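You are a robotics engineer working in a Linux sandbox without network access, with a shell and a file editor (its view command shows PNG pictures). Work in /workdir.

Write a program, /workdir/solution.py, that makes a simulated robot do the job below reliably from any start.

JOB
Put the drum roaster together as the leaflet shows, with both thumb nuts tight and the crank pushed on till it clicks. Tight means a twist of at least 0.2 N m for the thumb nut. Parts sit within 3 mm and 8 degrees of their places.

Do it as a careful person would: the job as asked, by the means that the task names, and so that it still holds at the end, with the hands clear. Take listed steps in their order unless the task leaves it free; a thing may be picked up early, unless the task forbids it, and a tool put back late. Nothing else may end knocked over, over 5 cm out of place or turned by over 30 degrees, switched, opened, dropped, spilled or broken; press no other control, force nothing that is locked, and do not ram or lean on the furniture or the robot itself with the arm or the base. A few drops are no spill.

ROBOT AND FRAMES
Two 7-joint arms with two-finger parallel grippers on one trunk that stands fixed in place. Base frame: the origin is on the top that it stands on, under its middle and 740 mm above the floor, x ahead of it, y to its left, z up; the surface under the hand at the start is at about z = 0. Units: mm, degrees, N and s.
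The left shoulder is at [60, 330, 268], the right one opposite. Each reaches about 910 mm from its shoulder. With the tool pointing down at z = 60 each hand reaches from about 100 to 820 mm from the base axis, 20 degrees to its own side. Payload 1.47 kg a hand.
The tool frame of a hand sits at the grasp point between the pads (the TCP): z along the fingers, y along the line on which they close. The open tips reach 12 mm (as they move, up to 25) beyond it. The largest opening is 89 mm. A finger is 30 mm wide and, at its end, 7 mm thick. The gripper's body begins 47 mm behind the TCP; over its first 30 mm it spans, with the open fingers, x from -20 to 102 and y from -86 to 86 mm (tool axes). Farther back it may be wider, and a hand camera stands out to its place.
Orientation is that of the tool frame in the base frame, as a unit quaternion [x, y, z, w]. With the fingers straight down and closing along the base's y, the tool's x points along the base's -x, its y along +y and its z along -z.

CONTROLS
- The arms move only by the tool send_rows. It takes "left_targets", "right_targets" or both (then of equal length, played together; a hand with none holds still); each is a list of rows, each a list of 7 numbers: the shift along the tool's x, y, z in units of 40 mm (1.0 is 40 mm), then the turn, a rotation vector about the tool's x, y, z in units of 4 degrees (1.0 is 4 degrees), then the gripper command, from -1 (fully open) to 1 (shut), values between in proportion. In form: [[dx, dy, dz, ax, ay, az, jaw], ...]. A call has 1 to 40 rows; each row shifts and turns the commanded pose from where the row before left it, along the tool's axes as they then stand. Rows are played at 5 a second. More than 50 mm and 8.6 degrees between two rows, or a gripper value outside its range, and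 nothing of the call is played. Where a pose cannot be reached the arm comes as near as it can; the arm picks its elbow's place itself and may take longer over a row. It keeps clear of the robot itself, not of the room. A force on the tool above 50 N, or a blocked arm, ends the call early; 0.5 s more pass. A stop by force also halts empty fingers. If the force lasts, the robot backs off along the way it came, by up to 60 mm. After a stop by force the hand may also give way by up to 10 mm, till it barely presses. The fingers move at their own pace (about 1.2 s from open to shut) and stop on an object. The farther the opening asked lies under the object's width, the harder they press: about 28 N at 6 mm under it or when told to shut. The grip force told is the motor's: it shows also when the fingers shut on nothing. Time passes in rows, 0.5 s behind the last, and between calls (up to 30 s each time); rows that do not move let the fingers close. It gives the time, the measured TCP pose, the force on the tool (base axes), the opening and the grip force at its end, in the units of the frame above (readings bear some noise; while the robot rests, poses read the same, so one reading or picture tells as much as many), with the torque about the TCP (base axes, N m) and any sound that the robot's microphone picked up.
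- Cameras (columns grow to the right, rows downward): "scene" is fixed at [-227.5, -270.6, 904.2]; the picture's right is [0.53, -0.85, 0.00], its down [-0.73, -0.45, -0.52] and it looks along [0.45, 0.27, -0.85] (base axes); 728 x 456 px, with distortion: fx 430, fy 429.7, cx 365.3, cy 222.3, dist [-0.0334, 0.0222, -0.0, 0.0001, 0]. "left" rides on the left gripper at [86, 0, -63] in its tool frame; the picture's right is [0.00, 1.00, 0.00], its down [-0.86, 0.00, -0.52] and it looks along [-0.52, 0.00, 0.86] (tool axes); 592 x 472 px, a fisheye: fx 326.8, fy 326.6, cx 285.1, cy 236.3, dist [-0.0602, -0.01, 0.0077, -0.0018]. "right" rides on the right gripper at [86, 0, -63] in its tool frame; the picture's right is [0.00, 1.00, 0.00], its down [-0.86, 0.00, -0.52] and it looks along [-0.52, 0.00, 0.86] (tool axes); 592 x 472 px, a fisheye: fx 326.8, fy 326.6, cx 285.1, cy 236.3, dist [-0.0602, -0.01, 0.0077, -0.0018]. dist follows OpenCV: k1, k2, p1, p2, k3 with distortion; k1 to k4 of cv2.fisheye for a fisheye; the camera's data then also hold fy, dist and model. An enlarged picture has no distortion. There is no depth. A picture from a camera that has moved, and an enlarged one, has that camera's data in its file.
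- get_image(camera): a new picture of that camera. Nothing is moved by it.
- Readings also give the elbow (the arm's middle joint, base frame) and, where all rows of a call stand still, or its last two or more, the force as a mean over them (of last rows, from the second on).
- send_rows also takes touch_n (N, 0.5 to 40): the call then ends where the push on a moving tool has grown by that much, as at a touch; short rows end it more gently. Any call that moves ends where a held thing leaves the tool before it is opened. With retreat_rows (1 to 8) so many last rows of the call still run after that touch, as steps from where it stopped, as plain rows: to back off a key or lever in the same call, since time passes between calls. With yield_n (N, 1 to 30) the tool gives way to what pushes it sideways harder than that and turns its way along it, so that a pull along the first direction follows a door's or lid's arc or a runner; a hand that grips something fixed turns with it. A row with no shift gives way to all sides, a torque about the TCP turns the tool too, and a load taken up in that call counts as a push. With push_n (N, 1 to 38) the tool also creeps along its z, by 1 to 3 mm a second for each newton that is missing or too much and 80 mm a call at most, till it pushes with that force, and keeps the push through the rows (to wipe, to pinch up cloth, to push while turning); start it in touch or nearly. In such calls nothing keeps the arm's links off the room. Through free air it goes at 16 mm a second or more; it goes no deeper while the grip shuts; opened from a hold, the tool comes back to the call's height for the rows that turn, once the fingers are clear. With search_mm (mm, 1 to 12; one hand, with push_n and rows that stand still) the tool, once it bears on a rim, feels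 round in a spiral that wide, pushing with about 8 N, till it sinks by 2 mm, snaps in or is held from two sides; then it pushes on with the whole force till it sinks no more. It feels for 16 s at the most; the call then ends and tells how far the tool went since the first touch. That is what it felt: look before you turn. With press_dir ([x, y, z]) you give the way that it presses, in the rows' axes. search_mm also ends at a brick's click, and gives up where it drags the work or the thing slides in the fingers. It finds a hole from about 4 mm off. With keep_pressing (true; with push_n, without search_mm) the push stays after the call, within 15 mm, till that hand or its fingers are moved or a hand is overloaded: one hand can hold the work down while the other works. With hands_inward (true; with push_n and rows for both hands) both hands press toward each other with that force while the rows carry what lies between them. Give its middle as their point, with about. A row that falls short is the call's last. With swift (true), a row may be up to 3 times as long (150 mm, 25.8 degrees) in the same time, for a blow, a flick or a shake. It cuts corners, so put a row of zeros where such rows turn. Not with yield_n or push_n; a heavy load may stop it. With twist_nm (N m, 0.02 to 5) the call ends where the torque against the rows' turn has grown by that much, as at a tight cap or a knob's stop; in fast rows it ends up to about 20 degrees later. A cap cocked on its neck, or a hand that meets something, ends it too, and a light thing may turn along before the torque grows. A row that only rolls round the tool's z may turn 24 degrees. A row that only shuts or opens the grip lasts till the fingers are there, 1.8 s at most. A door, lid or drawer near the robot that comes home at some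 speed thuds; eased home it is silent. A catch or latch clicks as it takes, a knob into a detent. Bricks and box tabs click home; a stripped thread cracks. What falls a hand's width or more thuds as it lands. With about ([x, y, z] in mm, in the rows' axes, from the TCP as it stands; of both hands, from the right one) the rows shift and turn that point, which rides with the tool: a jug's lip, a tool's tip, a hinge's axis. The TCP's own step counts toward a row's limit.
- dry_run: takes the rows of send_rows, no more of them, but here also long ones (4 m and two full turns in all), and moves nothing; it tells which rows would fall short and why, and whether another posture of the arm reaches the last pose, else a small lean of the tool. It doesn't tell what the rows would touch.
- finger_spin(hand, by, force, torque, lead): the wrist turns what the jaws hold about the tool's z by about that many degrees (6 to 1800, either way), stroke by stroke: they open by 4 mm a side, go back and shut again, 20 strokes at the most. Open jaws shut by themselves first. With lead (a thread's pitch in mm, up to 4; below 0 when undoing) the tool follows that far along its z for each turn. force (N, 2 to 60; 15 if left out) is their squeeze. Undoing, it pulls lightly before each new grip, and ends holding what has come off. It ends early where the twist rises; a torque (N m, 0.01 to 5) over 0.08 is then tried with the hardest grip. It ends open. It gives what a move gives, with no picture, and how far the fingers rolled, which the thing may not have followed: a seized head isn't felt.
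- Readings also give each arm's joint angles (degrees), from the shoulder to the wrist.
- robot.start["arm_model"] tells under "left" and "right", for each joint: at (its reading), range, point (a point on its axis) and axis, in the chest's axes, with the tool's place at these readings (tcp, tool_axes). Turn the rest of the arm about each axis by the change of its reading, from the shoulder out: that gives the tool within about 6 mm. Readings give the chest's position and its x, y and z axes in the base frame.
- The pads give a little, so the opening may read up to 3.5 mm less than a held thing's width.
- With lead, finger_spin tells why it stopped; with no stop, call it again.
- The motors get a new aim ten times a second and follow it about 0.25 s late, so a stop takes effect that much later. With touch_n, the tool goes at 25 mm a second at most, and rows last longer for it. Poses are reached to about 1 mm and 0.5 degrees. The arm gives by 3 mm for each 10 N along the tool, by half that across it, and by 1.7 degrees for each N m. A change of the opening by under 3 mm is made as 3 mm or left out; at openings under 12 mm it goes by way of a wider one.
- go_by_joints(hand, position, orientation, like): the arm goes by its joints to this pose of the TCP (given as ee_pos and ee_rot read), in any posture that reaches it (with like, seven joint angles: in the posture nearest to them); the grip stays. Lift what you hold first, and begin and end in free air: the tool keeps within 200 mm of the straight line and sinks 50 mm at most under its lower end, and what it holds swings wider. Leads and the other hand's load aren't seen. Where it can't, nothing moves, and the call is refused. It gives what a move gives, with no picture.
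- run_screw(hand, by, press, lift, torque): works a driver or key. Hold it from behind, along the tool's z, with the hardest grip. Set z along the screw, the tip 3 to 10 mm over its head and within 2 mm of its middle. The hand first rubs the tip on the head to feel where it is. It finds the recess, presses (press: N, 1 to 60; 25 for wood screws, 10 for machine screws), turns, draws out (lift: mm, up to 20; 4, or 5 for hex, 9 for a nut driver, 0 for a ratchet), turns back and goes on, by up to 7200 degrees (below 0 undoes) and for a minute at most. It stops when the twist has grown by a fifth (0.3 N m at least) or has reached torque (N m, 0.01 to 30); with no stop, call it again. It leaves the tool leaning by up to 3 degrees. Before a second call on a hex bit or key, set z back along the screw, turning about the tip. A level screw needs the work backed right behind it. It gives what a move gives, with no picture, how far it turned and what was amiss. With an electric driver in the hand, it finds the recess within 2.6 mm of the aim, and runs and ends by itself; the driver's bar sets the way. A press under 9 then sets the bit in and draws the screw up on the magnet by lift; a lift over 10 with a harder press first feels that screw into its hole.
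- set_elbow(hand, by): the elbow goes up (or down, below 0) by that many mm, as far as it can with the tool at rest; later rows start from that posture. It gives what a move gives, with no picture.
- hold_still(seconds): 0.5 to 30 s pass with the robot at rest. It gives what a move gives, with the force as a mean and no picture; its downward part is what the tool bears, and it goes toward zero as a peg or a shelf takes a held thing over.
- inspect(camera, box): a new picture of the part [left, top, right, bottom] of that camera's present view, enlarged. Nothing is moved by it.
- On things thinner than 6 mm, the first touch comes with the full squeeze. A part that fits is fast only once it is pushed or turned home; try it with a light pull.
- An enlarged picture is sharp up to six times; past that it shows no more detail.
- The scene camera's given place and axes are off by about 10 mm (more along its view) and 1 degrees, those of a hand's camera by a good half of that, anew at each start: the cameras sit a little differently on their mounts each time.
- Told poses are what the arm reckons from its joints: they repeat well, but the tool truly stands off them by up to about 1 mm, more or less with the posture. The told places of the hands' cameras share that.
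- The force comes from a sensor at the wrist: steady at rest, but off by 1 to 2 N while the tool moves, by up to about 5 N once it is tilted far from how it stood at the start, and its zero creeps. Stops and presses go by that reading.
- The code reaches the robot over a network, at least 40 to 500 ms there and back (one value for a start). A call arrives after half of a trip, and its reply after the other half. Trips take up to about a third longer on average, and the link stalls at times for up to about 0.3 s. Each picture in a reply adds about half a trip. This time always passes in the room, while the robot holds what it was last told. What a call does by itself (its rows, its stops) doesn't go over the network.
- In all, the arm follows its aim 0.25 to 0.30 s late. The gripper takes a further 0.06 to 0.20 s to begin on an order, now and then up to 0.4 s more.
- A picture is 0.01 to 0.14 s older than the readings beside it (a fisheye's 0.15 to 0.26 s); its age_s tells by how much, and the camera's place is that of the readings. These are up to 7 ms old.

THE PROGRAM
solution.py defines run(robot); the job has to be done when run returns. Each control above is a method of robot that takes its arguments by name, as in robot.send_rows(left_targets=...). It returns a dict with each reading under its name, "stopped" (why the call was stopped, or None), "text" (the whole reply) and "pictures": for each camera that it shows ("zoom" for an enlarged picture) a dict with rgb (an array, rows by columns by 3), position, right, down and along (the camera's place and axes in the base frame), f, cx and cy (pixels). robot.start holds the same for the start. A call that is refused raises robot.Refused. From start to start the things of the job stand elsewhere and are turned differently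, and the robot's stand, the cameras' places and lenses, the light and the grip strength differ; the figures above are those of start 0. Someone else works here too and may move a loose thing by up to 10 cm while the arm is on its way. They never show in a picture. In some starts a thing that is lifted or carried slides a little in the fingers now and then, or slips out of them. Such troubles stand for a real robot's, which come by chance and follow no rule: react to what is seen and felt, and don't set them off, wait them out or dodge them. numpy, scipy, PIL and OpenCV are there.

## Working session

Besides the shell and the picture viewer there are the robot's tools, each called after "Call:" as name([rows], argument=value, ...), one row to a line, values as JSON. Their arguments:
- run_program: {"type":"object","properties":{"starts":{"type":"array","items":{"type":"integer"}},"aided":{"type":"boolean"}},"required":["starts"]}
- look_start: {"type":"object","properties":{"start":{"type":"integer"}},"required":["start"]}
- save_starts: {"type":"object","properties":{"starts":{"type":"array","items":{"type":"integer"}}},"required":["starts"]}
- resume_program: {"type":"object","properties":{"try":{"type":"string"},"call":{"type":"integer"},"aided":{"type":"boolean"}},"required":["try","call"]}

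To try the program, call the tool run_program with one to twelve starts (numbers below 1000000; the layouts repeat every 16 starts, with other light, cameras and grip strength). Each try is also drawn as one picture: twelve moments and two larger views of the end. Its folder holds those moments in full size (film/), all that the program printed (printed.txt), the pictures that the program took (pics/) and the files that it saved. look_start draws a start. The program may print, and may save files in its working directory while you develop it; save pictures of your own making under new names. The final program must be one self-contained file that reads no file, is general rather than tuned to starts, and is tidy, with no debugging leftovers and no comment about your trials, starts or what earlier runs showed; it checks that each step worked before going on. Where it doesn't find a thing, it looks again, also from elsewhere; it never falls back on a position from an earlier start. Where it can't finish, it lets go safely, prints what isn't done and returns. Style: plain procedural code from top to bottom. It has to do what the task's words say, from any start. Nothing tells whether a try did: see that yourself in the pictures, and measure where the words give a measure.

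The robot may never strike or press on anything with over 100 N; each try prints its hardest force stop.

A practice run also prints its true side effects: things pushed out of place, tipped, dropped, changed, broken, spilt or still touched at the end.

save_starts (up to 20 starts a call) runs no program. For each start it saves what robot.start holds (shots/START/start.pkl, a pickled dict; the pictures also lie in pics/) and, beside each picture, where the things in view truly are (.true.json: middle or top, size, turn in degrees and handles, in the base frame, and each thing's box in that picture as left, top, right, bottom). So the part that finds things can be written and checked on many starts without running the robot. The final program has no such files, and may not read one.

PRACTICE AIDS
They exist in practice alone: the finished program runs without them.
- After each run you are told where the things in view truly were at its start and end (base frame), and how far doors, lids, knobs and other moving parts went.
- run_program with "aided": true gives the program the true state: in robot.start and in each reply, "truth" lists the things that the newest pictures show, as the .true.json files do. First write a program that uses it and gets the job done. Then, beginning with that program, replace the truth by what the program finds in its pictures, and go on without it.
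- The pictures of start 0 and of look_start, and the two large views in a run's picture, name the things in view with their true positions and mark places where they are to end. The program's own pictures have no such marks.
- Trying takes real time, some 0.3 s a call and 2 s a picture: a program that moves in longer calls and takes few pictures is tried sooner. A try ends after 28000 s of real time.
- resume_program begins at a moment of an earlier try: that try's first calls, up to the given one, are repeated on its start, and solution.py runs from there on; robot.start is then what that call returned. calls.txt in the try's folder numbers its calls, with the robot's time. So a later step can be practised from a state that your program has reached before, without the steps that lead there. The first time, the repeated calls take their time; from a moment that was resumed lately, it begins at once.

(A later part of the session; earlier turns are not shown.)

```bash
cd /workdir && cat src/f_handling.py
```

```text
# ---------------------------------------------------------------- choosing grasps
# A hold is a spot between the fingertips in the part's frame, the hand's yaws there and the part's width.
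# A grasp is the tool's pose in the part's frame, that width, and the part's axis that is to point up afterwards.

ALL_ROUND = np.arange(0, 360, 20)
SYMMETRY = {"pan": (0, 180), "cap": (0, 180), "burner": ALL_ROUND, "ring": ALL_ROUND, "nut": ALL_ROUND}
ROLLS = {"drum": (0, 15, -15, 30, -30), "burner": (0, 15, -15), "ring": (0, 15, -15)}
FITTING_HOLDS = {
    "pan": [((0, 0, 4.5), (90,), 50)],
    "burner": [((0, 0, 12), (90,), 42)],
    "ring": [((0, 0, 3.5), (90,), 34.8)],
    "screen": [((0, 11.7, 70), (0, 180), 2.6)],
    "drum": [((69, 0, -5.5), (180,), 22), ((-69, 0, -5.5), (0,), 22)],
    "cap": [((0, 0, 2.5), (180,), 54)],
    "nut": [((0, 0, 3.5), (90,), 25)],
    "crank": [((23.5, 0, -8.5), (0, 180), 22)],
}
OTHER_HOLDS = {
    "pan": [((x, 0, 3), (0, 180), 58) for x in (0, 25)] + [((53.8, 0, 5), (90, 270), 2.4)],
    "burner": [((0, 0, 22), (90,), 42)],
    "ring": [((0, 0, 11), (90,), 34.8)],
    "screen": [((x, 11.7, 70), (0, 180), 2.6) for x in (-35, 35)]
              + [((x, -8, 70), (90, 270), 2.6) for x in (-60.7, 60.7)],
    "drum": [],
    "cap": [((0, 0, 2.5), (90,), 16), ((0, 14, 8), (90, 270), 16)],
    "nut": [((0, 0, 6), (90,), 25)],
    "crank": [((30, 54, -8.5), (0, 180), 21), ((10.5, 0, -8.5), (90, 270), 21), ((30, 54, -8.5), (90, 270), 58)],
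}
TOPPLED_HOLDS = {  # a point between the fingers, the part's axis along which they close, and its width there
    "pan": [((x, 0, 9), 1, 58) for x in (-30, 30)] + [((x, 0, 21.5), 0, 2.4) for x in (-53.6, 53.6)],
    "burner": [((0, 0, 17), 1, 42), ((0, 0, 20.5), 2, 41)],
    "ring": [((0, 0, 9), 1, 34.8), ((0, 0, 9), 2, 18)],
    "screen": [((x, -9, 70), 0, 2.6) for x in (-60.5, 60.5)],
    "cap": [((0, 0, 7), 1, 54)] + [((0, y, 7), axis, width) for y in (-16, 16) for axis, width in ((0, 16), (2, 14))],
    "nut": [((0, 0, 9), 1, 25), ((0, 0, 7), 2, 14)],
    "crank": [((35, 54, 0), 1, 21)],
}
HOVER, PLAY = 70.0, 12.0


def toppled(thing):
    """The crank can be fitted from either of its flat sides; the other parts have to be upright."""
    side = upward(thing)[2]
    return side == 0 or side < 0 and thing["kind"] != "crank"


def upright_grasps(thing, holds, lean):
    """Grasps of an upright part, with the low corner of the fingertips close to each hold's spot."""
    up, corner = upward(thing), 12 * np.clip(lean / 30, -1, 1)
    lift = (15 - abs(corner)) * np.sin(np.radians(abs(lean)))
    return [(np.diag([1, 1, up[2], 1]) @ raised(downward(spot, yaw, lean), lift) @ frame((corner, 0, -tip_depth(width)))
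             @ np.diag([1, up[2], 1, 1]), width, up) for spot, yaws, width in holds for yaw in yaws]


def toppled_grasps(thing, lean, turning):
    """Grasps of a toppled part. For turning it by a quarter, the fingertips stay off the bench before and after."""
    kind, up, grasps = thing["kind"], upward(thing), []
    cos, sin = np.cos(np.radians(lean)), np.sin(np.radians(abs(lean)))
    for (point, axis, width), sign in itertools.product(TOPPLED_HOLDS[kind], (1, -1)):
        aside = sign * np.cross(AXES[axis], up)
        if aside.any() and (aside[2] > up[2] or not turning):
            plane = np.c_[up, aside]
            floors = ((SHAPES[kind]["edges"][:, :3] - point) @ plane).min(0) + (1.5, -1.5 if turning else -99)
            tip = point + plane @ np.maximum((-8 * cos, -8 * sin), floors + (15 * sin, 15 * cos))
            x, z = np.copysign(1, lean) * plane @ (sin, -cos), plane @ (-cos, -sin)
            tool = np.r_[np.c_[x, np.cross(z, x), z, tip - tip_depth(width) * z], [(0, 0, 0, 1)]]
            grasps.append((tool, width, aside if turning else up))
    return grasps


def load_of(plan):
    return plan["thing"]["kind"], plan["grip"]


def graspable(kind, tool, width):
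    """Whether the open fingers pass a part, and their pads get hold of more than its very edge."""
    part, hand = {"kind": kind, "pose": inverse(tool)}, hand_shape(round(width + PLAY))
    points, tips = points_of(part), hand["skin"][hand["skin"][:, 2] > 10]
    touched = points[(abs(points[:, 0]) < 15) & (abs(abs(points[:, 1]) - width / 2) < 0.8)]
    return (distances(hand["solids"], points).min() > 0.8 and not hidden(solids_of(part), tips, -1e5 * AXES[2]).any()
            and (len(touched) == 0 or touched[:, 2].min() < tip_depth(width) - 3.5))


def way_out(plan, tool, scene):
    """The room for lifting a grasped part, and the sidestep that it needs first where something overhangs it."""
    def room(aside, back):
        return hand_clearance(shifted(tool, aside) @ frame((0, 0, -back)), plan["width"], scene, load_of(plan))

    ways, allowance = [], 4 - min(room((0, 0, 0), 0), 0)
    for length, turn in [(0, 0), *itertools.product((7, 16), range(0, 360, 45))]:
        aside = transform(frame(rz=turn), (length, 0, 0))
        if not length or ways[0][0] < 3 and room(aside + (0, 0, 3), 0) > 0:
            ways.append((min(room(aside, back) for back in (HOVER / 3, HOVER / 1.5, HOVER)) + allowance, aside))
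    return max(ways, key=lambda way: min(way[0], 6))


def pick_clearance(plan, pose, scene):
    """How much room there is to come down on a part at a pose, and to lift it."""
    hand, opening = plan["hand"], plan["width"] + PLAY
    poses = [pose @ inverse(plan["grip"]) @ frame((0, 0, -back)) for back in np.linspace(HOVER, 0, 4)]
    least = hand_clearance(poses[-1], opening, scene)
    if least > 0:
        least = line_clearance(hand, poses, opening, scene)
    if least > 0:
        room, aside = way_out(plan, poses[-1], scene)
        least = min(least, room, 3 if aside.any() else room)
    return least


def alike_poses(thing):
    """The poses in which a part looks the same as it does, each with the angle by which that slants the hand."""
    kind, pose = thing["kind"], thing["pose"]
    if kind != "drum" and upward(thing)[2]:
        return [(pose @ frame(rz=spin), 0) for spin in SYMMETRY.get(kind, (0,))]
    return [(pose @ (frame(rx=roll) if kind == "drum" else frame(rz=roll)), abs(roll))
            for roll in ROLLS.get(kind, (0,))]


def by_merit(plans, bonus=0):
    return sorted((plan | {"merit": plan["merit"] + bonus} for plan in plans), key=lambda plan: -plan["merit"])


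def failures(hand, tool):
    return sum(tried_hand == hand and max(gap(tried, tool)) < 12 for tried_hand, tried in state["tried"])


def plans_for(thing, grasps, seat=None):
    """The ways to pick a part up, roomiest first. With a seat, only those in which the hand can reach that too."""
    plans = []
    for hand in HANDS:
        scene = surroundings(hand, thing, parked=True)
        for tool, width, up in grasps:
            if seat is None and not graspable(thing["kind"], tool, width):
                continue
            if seat is not None and any(posture(hand, raised(seat @ tool, z)) is None for z in (0, 100)):
                continue
            for origin, slant in alike_poses(thing):
                plan = {"thing": thing, "hand": hand, "grip": inverse(tool), "tool": tool, "width": width, "up": up,
                        "origin": origin}
                room = pick_clearance(plan, origin, scene)
                if room > 0.4:
                    joints = posture(hand, origin @ tool)
                    strain = 99 if joints is None else abs(joints[3] - 135) / 15 + max(0, abs(joints[6]) - 110) / 20
                    risk = 5 * (room < 2) + slant / 3 + 8 * failures(hand, origin @ tool)
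                    plans.append(plan | {"merit": min(room, 15) - strain - risk})
    return by_merit(plans)


def useful_plans(thing, seat):
    """The ways to pick a part up that suit its seat or, if it has toppled, that turn it."""
    if toppled(thing):
        return by_merit(plans_for(thing, toppled_grasps(thing, 60, True) + toppled_grasps(thing, -30, True)), 3)
    seat = seat @ frame(rx=90 - 90 * upward(thing)[2])
    grasps = upright_grasps(thing, FITTING_HOLDS[thing["kind"]], 0)
    return [plan | {"seat": seat} for plan in plans_for(thing, grasps, state["stand"]["pose"] @ seat)]


def any_plans(thing, enough):
    """Ways to pick a part up in any hold, with the hand leaning and off the middle no more than it must."""
    choices, plans = [None] if toppled(thing) else [FITTING_HOLDS[thing["kind"]], OTHER_HOLDS[thing["kind"]]], []
    for shift, lean, holds in itertools.product((0, 10, -10), (0, 15, -15, 25, -25, 35, -35, 45, -45, 55), choices):
        if not any(plan["merit"] > enough - abs(shift) / 2 for plan in plans):
            grasps = toppled_grasps(thing, lean, False) if toppled(thing) else upright_grasps(thing, holds, lean)
            grasps = [(shifted(tool, shift * np.cross(tool[:3, 1], up)), width, up) for tool, width, up in grasps]
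            plans += by_merit(plans_for(thing, grasps), -abs(lean) / 8 - abs(shift) / 5 - choices.index(holds))
    return by_merit(plans)


def open_poses(plan, up):
    """Poses on the bench for a part with the given axis up, with plenty of room around them, nearest first."""
    thing, shoulder = plan["thing"], state["arms"][plan["hand"]]["shoulder"]
    tilted = plan["origin"][:3, :3] @ up
    turn = np.cross(tilted, AXES[2]) * angle_between(tilted, AXES[2]) / max(np.hypot(*tilted[:2]), 1e-9)
    lying = thing | {"pose": grounded(thing["kind"], twist(np.r_[0, 0, 0, turn]) @ plan["origin"])}
    middle = middle_of(lying) * (1, 1, 0)
    size = np.linalg.norm((points_of(lying) - middle) * (1, 1, 0.5 * toppled(lying)), axis=1).max()
    places = level_grid((110, *kit_area()[1:]), 3, 24).reshape(-1, 3)
    solids = [solid for o in state["things"] if o is not thing for solid in solids_of(o)]
    cells = (places[:, :2] - ROOM[::2]).T / 10
    bare = map_coordinates(10 * distance_transform_edt(state["heights"] == 0), cells, order=1)
    room = np.min([distances(solids, places), distances(solids, places + (0, 0, 50)), bare - 40], 0)
    places = places[(room > size + 25) & (abs(np.linalg.norm((places - shoulder)[:, :2], axis=1) - 425) < 175)]
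    places = sorted(places, key=lambda place: np.linalg.norm(place - plan["origin"][:3, 3]))
    return [frame((*place[:2], 0), rz=turn) @ shifted(lying["pose"], -middle)
            for place in places[:30] + places[30::6] for turn in (0, 45, -45, 90, -90, 135, -135, 180)]


def better_place(plan, seat):
    """A pose on the bench where a held part can be put down and then taken in a useful way; None if there is none."""
    thing = plan["thing"]
    pose, present = thing["pose"], state["things"]
    scene, places = surroundings(plan["hand"], thing, parked=True), open_poses(plan, plan["up"])
    state["things"] = present + [{"kind": kind, "pose": seat_of(kind)} for kind in ("screen", "drum") if loose(kind)]
    try:
        for place in places:
            thing["pose"] = place
            roomy = pick_clearance(plan, raised(place, 3), scene) > 11
            if roomy and any(later["merit"] > 8 for later in useful_plans(thing, seat)):
                return place
    finally:
        thing["pose"], state["things"] = pose, present
    return None


def first_workable(plans, seat):
    """The first plan that leads to the seat or to a better place on the bench; None if there is none."""
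    for plan in plans:
        if "seat" in plan:
            return plan
        place = better_place(plan, seat)
        if place is not None:
            return plan | {"place": place}
    return None


def top_spots(thing):
    """A few level spots on top of a part, spread all over it."""
    points = points_of(thing)
    (x0, y0, _), (x1, y1, top) = points.min(0), points.max(0)
    spots = level_grid((x0 - 3, x1 + 4, y0 - 3, y1 + 4), 0, 2)
    for level in np.arange(top % 1 + 0.6, top):
        inside = distances(solids_of(thing), (spots * (1, 1, 0) + (0, 0, level)).reshape(-1, 3)) < 0
        spots[inside.reshape(spots.shape[:2]), 2] = level
    spots = spots[(spots[..., 2] > 0) & (cv2.morphologyEx(spots[..., 2], cv2.MORPH_GRADIENT, np.ones((3, 3))) < 1.5)]
    chosen = list(np.linalg.norm(spots - middle_of(thing) - (0, 0, 100), axis=1).argsort()[:1])
    while chosen and cdist(spots, spots[chosen]).min(1).max() > 8 + 2 * len(chosen):
        chosen.append(cdist(spots, spots[chosen]).min(1).argmax())
    return spots[chosen]


def slides(thing, scene):
    """The level shifts that take a part into the open without a collision, each with the room that it gains."""
    def depth(shift):
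        moved = thing | {"pose": shifted(thing["pose"], shift + (0, 0, 1.5))}
        return min(0, distances(scene["solids"], points_of(moved)).min(),
                   distances(solids_of(moved), scene["points"]).min())

    def openness(shift):
        column = middle_of(thing) + shift + [(0, 0, z) for z in (0, 40, 90)]
        return np.minimum(distances(scene["solids"], column), clutter_gaps(column)).clip(0, 80).mean()

    shifts = [transform(frame(rz=turn), (length, 0, 0)) for length in (30, 60, 100) for turn in range(0, 360, 15)]
    return [(shift, openness(shift) - openness(0 * shift)) for shift in shifts
            if all(depth(share * shift) > depth(0 * shift) - 1.5 for share in np.linspace(0, 1, 15))]


def drag_plans(thing):
    """Ways to slide a part out of a nook under the tips of the shut fingers."""
    plans, spots, back = [], top_spots(thing), frame((0, 0, -HOVER))
    slants = [(lean, 0) for lean in (0, 15, -15, 30, -30, 45, 60)] + list(itertools.product((-20, 5, 30), (-38, 38)))
    for hand in HANDS:
        scene = surroundings(hand, thing, parked=True)
        best_slides = sorted(slides(thing, scene), key=lambda slide: -slide[1])
        for spot, yaw, (lean, roll) in itertools.product(spots, ALL_ROUND, slants):
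            low_corner = np.sign([lean, -roll]) * (15, 7)
            tool = downward(spot, yaw, lean) @ frame(rx=roll) @ frame((*low_corner, -tip_depth(0)))
            if hand_clearance(tool, 0, scene) < 2 or line_clearance(hand, [tool @ back, tool], 0, scene) < 2:
                continue
            for shift, gain in best_slides:
                way = [shifted(tool, share * shift) for share in np.linspace(0, 1, 6)]
                if gain > 8 and all(hand_clearance(pose, 0, scene) > 2 for pose in way[:0:-1]):
                    room = line_clearance(hand, [tool @ back, *way, way[-1] @ back], 0, scene)
                    if room > 2:
                        plans.append({"thing": thing, "hand": hand, "press": tool, "slide": shift,
                                      "merit": min(room, 8) + gain / 8 - abs(lean) / 20 - 8 * failures(hand, tool)})
                        break
    return by_merit(plans)


def choose_plan(things, seat):
    """A useful way to pick one of the parts up, or else one to move it to a better place first."""
    useful = by_merit([plan for thing in things for plan in useful_plans(thing, seat)[:5]])
    plan, is_drum = first_workable([plan for plan in useful if plan["merit"] > 0], seat), things[0]["kind"] == "drum"
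    if plan is None:
        moves = by_merit([plan for thing in things for plan in any_plans(thing, 9)[:6]], -30 if is_drum else -2)
        plan = first_workable(by_merit([plan for plan in useful if plan["merit"] <= 0] + moves), seat)
    may_roll = things[0]["kind"] in ROLLS and not upward(things[0])[2]
    if not is_drum and (plan is None or plan["merit"] < -14 and not may_roll):
        plan = (by_merit([drag for thing in things for drag in drag_plans(thing)]) + [plan])[0]
    if plan is None:
        forget(things[0])
        raise Trouble(f"there is no room to grasp the {things[0]['kind']}")
    return plan


# ---------------------------------------------------------------- picking up and putting down

def blockers_for(thing):
    return [solid for o in state["things"] if o is not thing and gap(o["pose"], thing["pose"])[0] < 350
            for solid in solids_of(o)]


def sight(hand, thing, slack):
    """Measure closely where a part stands, within slack mm of where it was."""
    view = close_view(hand, points_of(thing), slack + 6)
    pose, support = on_bench(thing, [view], slack, blockers_for(thing))
    print("  sight", thing["kind"], untwist(inverse(thing["pose"]) @ pose).round(2), round(support, 2))  # dev
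    if support < 0.38:
        raise Trouble(f"the {thing['kind']} is not where it was")
    thing["pose"] = pose


def take_hold(plan):
    hand, thing, width = plan["hand"], plan["thing"], plan["width"]

    def tool(back):
        return thing["pose"] @ plan["tool"] @ frame((0, 0, -back))

    state["tried"].append((hand, tool(0)))
    park(other(hand))
    approach(hand, tool(HOVER), width + PLAY)
    state["plan"] = plan
    for back, slack in ((25, 9), (0, 3)):
        sight(hand, thing, slack)
        if feel(hand, tool(back), 6, 5) or gap(tool_pose(hand), tool(back))[0] > 3:
            raise Trouble(f"the fingers did not get to the {thing['kind']}")
    if thing["kind"] == "drum":
        glide(hand, tool(0) @ frame((-4, 0, 0)), 1.5)  # up to its end face, so that the fingers pass the post's pins
    set_opening(hand, 0)
    if not max(width - 3.5, 0.5) < opening_of(hand) < width + 2:
        raise Trouble(f"the {thing['kind']} was not grasped properly")
    grip = inverse(plan["tool"])
    plan.update(held=True, grip=shifted(grip, (inverse(tool_pose(hand)) @ thing["pose"] - grip)[:3, 3] * (1, 0, 1)))


def pick_up(plan):
    hand, plan["thing"]["pose"] = plan["hand"], plan["origin"]
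    take_hold(plan)
    plan["origin"], aside = plan["thing"]["pose"], way_out(plan, tool_pose(hand), surroundings(hand, plan["thing"]))[1]
    start = shifted(tool_pose(hand), aside)
    glide(hand, raised(start, 3 if aside.any() else 8), 4)
    glide(hand, start @ frame((0, 0, -HOVER)), 15)
    check_grip(plan)


def holding(plan):
    return plan.get("held") and opening_of(plan["hand"]) > plan["width"] / 4


def measure_grip(plan, view=None):
    """Measure how the part sits in the hand, where it may have slid. Tells whether it was seen there."""
    hand, thing = plan["hand"], plan["thing"]
    kind, tool = thing["kind"], tool_pose(hand)
    thing["pose"] = tool @ plan["grip"]
    views, blockers = [view or close_view(hand, points_of(thing), 16)], blockers_for(thing)
    pads = tool @ frame((0, 0, tip_depth(plan["width"]) - 6), rx=90)
    pose, support = fit(kind, thing["pose"], views, (0.7, 0.5, 0.5, 0.5, 1, 1.5), (2, 1.2, 0.8, 0.5), blockers, pads)
    for shift, turn in ((4.5, 9), (12, 24), (12, 90)):
        if support < (0.35 if turn == 90 else 0.8):
            shifts = span(shift, 1.5), span(shift, 1.5), [0]
            slid = match(kind, thing["pose"], views, shifts, span(turn, 3), blockers, pads)
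            slid, slid_support = fit(kind, slid, views, (2, 2, 0.5, 0.5, 1, 3), (2, 1.2, 0.8, 0.5), blockers, pads)
            if slid_support > support + 0.08:
                pose, support = slid, slid_support
    print("  grip", kind, untwist(inverse(pads) @ pose @ inverse(thing["pose"]) @ pads).round(2), round(support, 2))  # dev
    if support > 0.35:
        thing["pose"], plan["grip"] = pose, inverse(tool) @ pose
    return support > 0.35


def check_grip(plan, view=None):
    kind = plan["thing"]["kind"]
    if not holding(plan) or not measure_grip(plan, view):
        raise Trouble(f"the {kind} has slipped")
    if max(gap(inverse(plan["grip"]), plan["tool"])) > (7 if kind == "drum" else 12):
        raise Trouble(f"the {kind} has slid too far in the fingers")


def let_go(plan, back):
    hand, plan["held"] = plan["hand"], False
    set_opening(hand, opening_of(hand) + 5)
    glide(hand, tool_pose(hand) @ frame((0, 0, -back)), 15)


def put_down(plan, place):
    hand, thing = plan["hand"], plan["thing"]
    travel(hand, raised(place, 3) @ inverse(plan["grip"]) @ frame((0, 0, -HOVER)), load_of(plan), thing)
    measure_grip(plan)
    tool = place @ inverse(plan["grip"])
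    if not feel(hand, raised(tool, 6), 6, 5):
        feel(hand, raised(tool, -8), 3, 1)
    if not holding(plan):
        raise Trouble(f"the {thing['kind']} has slipped")
    thing["pose"] = place
    let_go(plan, HOVER)
    sight(hand, thing, 6)
    map_clutter([])
    state["plan"] = None


def set_aside(plan):
    """Put a held part back where it came from, or else on an open place. Tells whether it stands there."""
    places = open_poses(plan, upward({"pose": plan["origin"]}))
    return any(holding(plan) and attempt(put_down, plan, place) for place in [plan["origin"]] + places[::19])


def drag(plan):
    hand, thing, tool = plan["hand"], plan["thing"], plan["press"]
    state["tried"].append((hand, tool))
    park(other(hand))
    approach(hand, tool @ frame((0, 0, -HOVER)), 0)
    state["plan"] = plan
    touched = feel(hand, raised(tool, 4), 5, 5) or feel(hand, raised(tool, -8), 2.5, 1)
    if not touched or gap(tool_pose(hand), tool)[0] > 8:
        raise Trouble(f"the fingers did not get to the {thing['kind']}")
    send(hand, rows_to(hand, shifted(tool_pose(hand), plan["slide"]), 3), push_n=4, press_dir=(-tool[2, :3]).tolist())
    thing["pose"] = shifted(thing["pose"], plan["slide"])
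    glide(hand, raised(tool_pose(hand), 6), 3)
    back_off(hand)
    state["plan"] = None


def back_off(hand):
    """Open the fingers a little and draw the hand back till it is clear, as far as the arm has room."""
    set_opening(hand, opening_of(hand) + 5)
    scene, opening = surroundings(hand), opening_of(hand)
    for _ in range(4):
        tool, here = tool_pose(hand), joints_of(hand)
        goal = tool @ frame((0, 0, -40))
        there = solve(hand, goal, here)
        if there is None or tool[2, 3] > 130 and hand_clearance(tool, opening, scene) > 15:
            break
        if arm_clearance(hand, there, opening, scene) < min(0, arm_clearance(hand, here, opening, scene)) - 4:
            break
        glide(hand, goal, 15)
```

```bash
cd /workdir && cat src/g_job.py
```

```text
# ---------------------------------------------------------------- the assembly

AXIS = POST_TOP + 0.5
STEPS = [  # the part, its seat on the stand, how far from that it starts to engage, and from how high it comes
    ("pan", frame(), 7, 150),
    ("burner", frame((0, 0, 3)), 7, 140),
    ("ring", frame((0, 0, 36)), 10, 115),
    ("screen", frame((0, 43.3, 0)), 16, 90),
    ("drum", frame((0, 0, AXIS)), 16, 90),
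    ("cap", frame((-POST_X, 0, POST_TOP), rz=180), 28.5, 70),
    ("cap", frame((POST_X, 0, POST_TOP)), 28.5, 70),
    ("nut", frame((-POST_X, PIN_Y, POST_TOP + 14), rz=-90), 14.5, 60),
    ("nut", frame((POST_X, PIN_Y, POST_TOP + 14), rz=90), 14.5, 60),
    ("crank", frame((101, 0, AXIS)), 18, 50),
]
SEATED_FORMS = {"crank": "hub"}  # the crank's arm swings down once it is let go
SETBACKS, VAIN_SEARCHES = 20, 3


def steps_left():
    return STEPS[sum("seated" in thing for thing in state["things"]):]


def seat_of(kind):
    return state["stand"]["pose"] @ next(step[1] for step in STEPS if step[0] == kind)


def seat_tool(plan, seat, offset):
    return state["stand"]["pose"] @ frame(offset) @ seat @ inverse(plan["grip"])


def offset_from(plan, seat):
    return (inverse(state["stand"]["pose"]) @ tool_pose(plan["hand"]) @ plan["grip"] - seat)[:3, 3]


def along_stand(hand, offset):
    return shifted(tool_pose(hand), state["stand"]["pose"][:3, :3] @ offset)


def line_up(plan, seat, offset):
    """Bring the held part to an offset from its seat, and measure it and the stand in one picture."""
    hand, thing, stand = plan["hand"], plan["thing"], state["stand"]
    if gap(tool_pose(hand), seat_tool(plan, seat, offset))[0] > 3:
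        glide(hand, seat_tool(plan, seat, offset), 15)
    thing["pose"] = tool_pose(hand) @ plan["grip"]
    view = close_view(hand, np.r_[points_of(thing), points_of(thing | {"pose": stand["pose"] @ seat})], 25)
    check_grip(plan, view)
    pose, support = fit("stand", stand[hand], [view], (0.7, 0.7, 0.5, 0.01, 0.01, 0.1), (2, 1.2, 0.8, 0.5),
                        blockers_for(stand), stand[hand] @ frame(seat[:3, 3]))
    print("  stand", untwist(inverse(stand[hand]) @ pose).round(2), round(support, 2))  # dev
    stand["pose"] = pose if support > 0.3 else stand[hand]


def slide_in(plan, seat, entry, way=AXES[2], stop=0.0, gently=False):
    """Feel the held part onto its seat against the given way, till it is at most stop mm short of it.

    Where it catches, the hand feels round for the opening or, if it has to be gentle, steps aside.
    """
    hand = plan["hand"]

    def short():
        return offset_from(plan, seat) @ way - stop

    for _ in range(3):
        line_up(plan, seat, way * (entry + 14))
        settle(hand, seat_tool(plan, seat, way * (entry + 3)))
        before, unloaded = [np.inf], reading(hand, "wrist_force")
        for force, step in [(3, 1)] * 5 if gently else [(6, 2)] + [(12, 1)] * 7:
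            before.append(short())
            feel(hand, along_stand(hand, -way * (short() + 4)), force, step)
            print("  felt", offset_from(plan, seat))  # dev
            if gently and short() > 2:
                push = (reading(hand, "wrist_force") - unloaded)[:2]
                glide(hand, shifted(tool_pose(hand), (*push / max(1, np.linalg.norm(push)), 2)), 2)
            elif short() > max(2, before[-2] - 1.5):
                press = tool_pose(hand)[:3, :3].T @ state["stand"]["pose"][:3, :3] @ -way
                send(hand, still_rows(hand, 3), push_n=10, search_mm=3, press_dir=press.tolist())
                relax(hand)
                print("  searched", offset_from(plan, seat))  # dev
            if short() < 2:
                measure_grip(plan)
                break
        print("  seated", offset_from(plan, seat))  # dev
        if short() < 2.5 and holding(plan):
            return
        glide(hand, along_stand(hand, way * (entry + 14 - stop - short())), 4)
    raise Trouble(f"the {plan['thing']['kind']} does not go onto its seat")


def lay_drum(plan, seat, entry):
    """The hubs go down between the posts till the fingertips, which reach just under the axis, meet a post."""
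    under_axis = tip_depth(plan["width"]) - inverse(plan["grip"])[2, 3]
    slide_in(plan, seat, entry, stop=max(0, under_axis), gently=True)


def screw_on(plan, seat, entry):
    hand = plan["hand"]
    if offset_from(plan, seat)[2] > 8:
        slide_in(plan, seat, entry, stop=6.5)
    height = offset_from(plan, seat) * AXES[2]
    plan.update(held=False, grip=inverse(plan["tool"]))
    if max(gap(tool_pose(hand), seat_tool(plan, seat, height))) > 1.8:
        set_opening(hand, plan["width"] + PLAY)
        settle(hand, seat_tool(plan, seat, height))
    for _ in range(6):
        stopped = note(state["robot"].finger_spin(hand=hand, by=1800, lead=1.0, torque=0.24))["stopped"]
        print("  spun", offset_from(plan, seat))  # dev
        if stopped and "torque" not in stopped:
            raise Trouble(f"the nut could not be run down: {stopped}")
        if stopped and offset_from(plan, seat)[2] < 3:
            note(state["robot"].finger_spin(hand=hand, by=90, lead=1.0, torque=0.4))
            return
    raise Trouble("the nut does not come tight")


def push_on(plan, seat, entry):
    hand, state["sounds"] = plan["hand"], ""
    if offset_from(plan, seat)[0] > 8:
        slide_in(plan, seat, entry, AXES[0], stop=2.5)
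    for force in (22, 32, 40, 40):
        if not clicked():
            feel(hand, along_stand(hand, (-15, 0, 0)), force, 0.7)
            print("  pushed", offset_from(plan, seat))  # dev
    relax(hand)
    if not clicked():
        glide(hand, along_stand(hand, (entry + 18, 0, 0)), 3)
        raise Trouble("the crank does not click")


def clicked():
    return "snap" in state["sounds"] or "click" in state["sounds"]


def in_place(plan, pose):
    distance, angle = gap(state["stand"]["pose"] @ plan["seat"], pose)
    return distance < 3.5 and angle < 6


def finish(plan):
    """Bring a held part home, let it go, and check that it sits in its place."""
    (kind, _, entry, height), thing = steps_left()[0], plan["thing"]
    {"drum": lay_drum, "nut": screw_on, "crank": push_on}.get(kind, slide_in)(plan, plan["seat"], entry)
    thing.update(kind=SEATED_FORMS.get(kind, kind), pose=state["stand"]["pose"] @ plan["seat"])
    plan["home"] = True
    let_go(plan, height)
    view = close_view(plan["hand"], points_of(thing))
    pose, support = fit(thing["kind"], thing["pose"], [view], (1.5, 1.5, 1.5, 2, 2, 2), blockers=blockers_for(thing))
    print("  inspect", kind, untwist(inverse(thing["pose"]) @ pose).round(2), round(support, 2))  # dev
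    if support < 0.4 or not in_place(plan, pose):
        raise Trouble(f"the {kind} does not sit in its place")
    thing["seated"], state["plan"] = True, None


def fetch(kind, seat):
    """Pick a part up in the way that its seat needs, after moving or turning it where that is necessary."""
    for _ in range(8):
        if not loose(kind):
            search_for(kind)
        in_the_way = [thing for thing in loose(kind) if gap(thing["pose"], state["stand"]["pose"] @ seat)[0] < 50]
        plan = choose_plan(in_the_way or loose(kind), seat)
        print("PLAN", kind, plan["hand"], plan.get("width"), round(plan["merit"]), "place" in plan and (plan["place"][:3, 3], plan["up"]), plan.get("slide"))  # dev
        unsure = toppled(plan["thing"]) or "slide" in plan
        if "slide" in plan:
            drag(plan)
        else:
            pick_up(plan)
            if "seat" in plan:
                return plan
            put_down(plan, plan["place"])
        if unsure:
            forget(plan["thing"])
            if not examine(kind, middle_of(plan["thing"])):
                search_for(kind)
        snapshot()  # dev
    raise Trouble(f"the {kind} cannot be taken in the way that its seat needs")


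def free_hemmed_in():
    """Move the small parts that the screen and the drum, once they are on the stand, would put out of reach."""
    for thing in loose("cap") + loose("nut") + loose("crank"):
        present, seat = state["things"], inverse(state["stand"]["pose"]) @ seat_of(thing["kind"])
        state["things"] = [o | {"pose": seat_of(o["kind"])} if o["kind"] in ("screen", "drum") else o for o in present]
        later = max([plan["merit"] for plan in any_plans(thing, 0)], default=-99)
        state["things"] = present
        plan = first_workable(any_plans(thing, 9)[:6], seat) if later <= 0 else None
        print("later", thing["kind"], round(later), plan and round(plan["merit"]))  # dev
        if plan and plan["merit"] > later + 2:
            pick_up(plan)
            put_down(plan, plan["place"])


def next_step():
    kind, seat, entry, height = steps_left()[0]
    if kind == "screen":
        free_hemmed_in()
    plan = fetch(kind, seat)
    hand, above = plan["hand"], ((entry + 14) * (kind == "crank"), 0, height)
    state["stand"]["pose"] = state["stand"][hand]
    travel(hand, seat_tool(plan, plan["seat"], above), load_of(plan), plan["thing"])
    line_up(plan, plan["seat"], above)
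    finish(plan)


def lined_up(plan, pose):
    """Whether a part at a pose is on its straight way into the seat."""
    error = untwist(inverse(state["stand"]["pose"] @ plan["seat"]) @ pose)
    sideways = error[1:3] if steps_left()[0][0] == "crank" else error[:2]
    return np.linalg.norm(sideways) < 3.5 and np.linalg.norm(error[3:]) < 13


def found_on_seat(plan):
    """Look from two sides whether a part that is no longer held is on its seat, be it home, half way or askew."""
    (kind, _, entry, _), thing = steps_left()[0], plan["thing"]
    seated = {"kind": SEATED_FORMS.get(kind, kind), "pose": state["stand"]["pose"] @ plan["seat"]}
    if np.linalg.norm((seated["pose"] - thing["pose"])[:2, 3]) > 40:
        return False
    views, blockers = views_of(middle_of(seated), 240, points_of(seated)), blockers_for(thing)
    shifts = [span(3, 1.5)] * 3
    shifts[0 if kind == "crank" else 2] = np.arange(0, entry + 4, 1.5)
    pose = match(seated["kind"], seated["pose"], views, shifts, [0], blockers)
    pose, support = fit(seated["kind"], pose, views, (2, 2, 2, 4, 4, 3), blockers=blockers)
    found = support > 0.45 and lined_up(plan, pose)
    print("on seat", kind, untwist(inverse(seated["pose"]) @ pose).round(2), round(support, 2))  # dev
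    if not found and kind != "crank":
        pose, evidence = recognise_perched(seated, entry + 8, views, blockers)
        print("askew on seat", kind, untwist(inverse(seated["pose"]) @ pose).round(), round(evidence))  # dev
        found = evidence > 45
    if found:
        thing.update(seated, pose=pose)
    return found


def release(plan):
    """Put down what is still in the hand, and draw the hand back. Tells whether the part's place is known."""
    hand, thing = plan["hand"], plan["thing"]
    send(hand, still_rows(hand, 5))
    if holding(plan) and set_aside(plan):
        return True
    if holding(plan):
        attempt(feel, hand, raised(tool_pose(hand), -tool_pose(hand)[2, 3]), 4)
    if plan.get("held"):
        thing["pose"], plan["held"] = tool_pose(hand) @ plan["grip"], False
    attempt(back_off, hand)
    return False


def recover(plan):
    """After trouble with a part: free the hand and find the part again. If it is on its seat, go on from there."""
    kind, thing, state["plan"] = steps_left()[0][0], plan["thing"], None
    if release(plan):
        return
    if "seat" not in plan or not found_on_seat(plan):
        forget(thing)
        search_for(kind if "seat" in plan else thing["kind"])
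    elif in_place(plan, thing["pose"]) and (plan.get("home") or kind not in ("nut", "crank")):
        thing["seated"] = True
    elif lined_up(plan, thing["pose"]):
        state["plan"] = plan
        take_hold(plan)
        finish(plan)


def run(robot):
    setbacks = 0 if attempt(begin, robot) else SETBACKS
    while steps_left() and setbacks < SETBACKS and state["vain searches"] < VAIN_SEARCHES:
        snapshot()  # dev
        setbacks += not (attempt(recover, state["plan"]) if state["plan"] else attempt(next_step))
    if state["plan"]:
        attempt(release, state["plan"])
    for hand in HANDS:
        attempt(park, hand)
    if steps_left():
        print("Not done:", ", ".join(step[0] for step in steps_left()))
```

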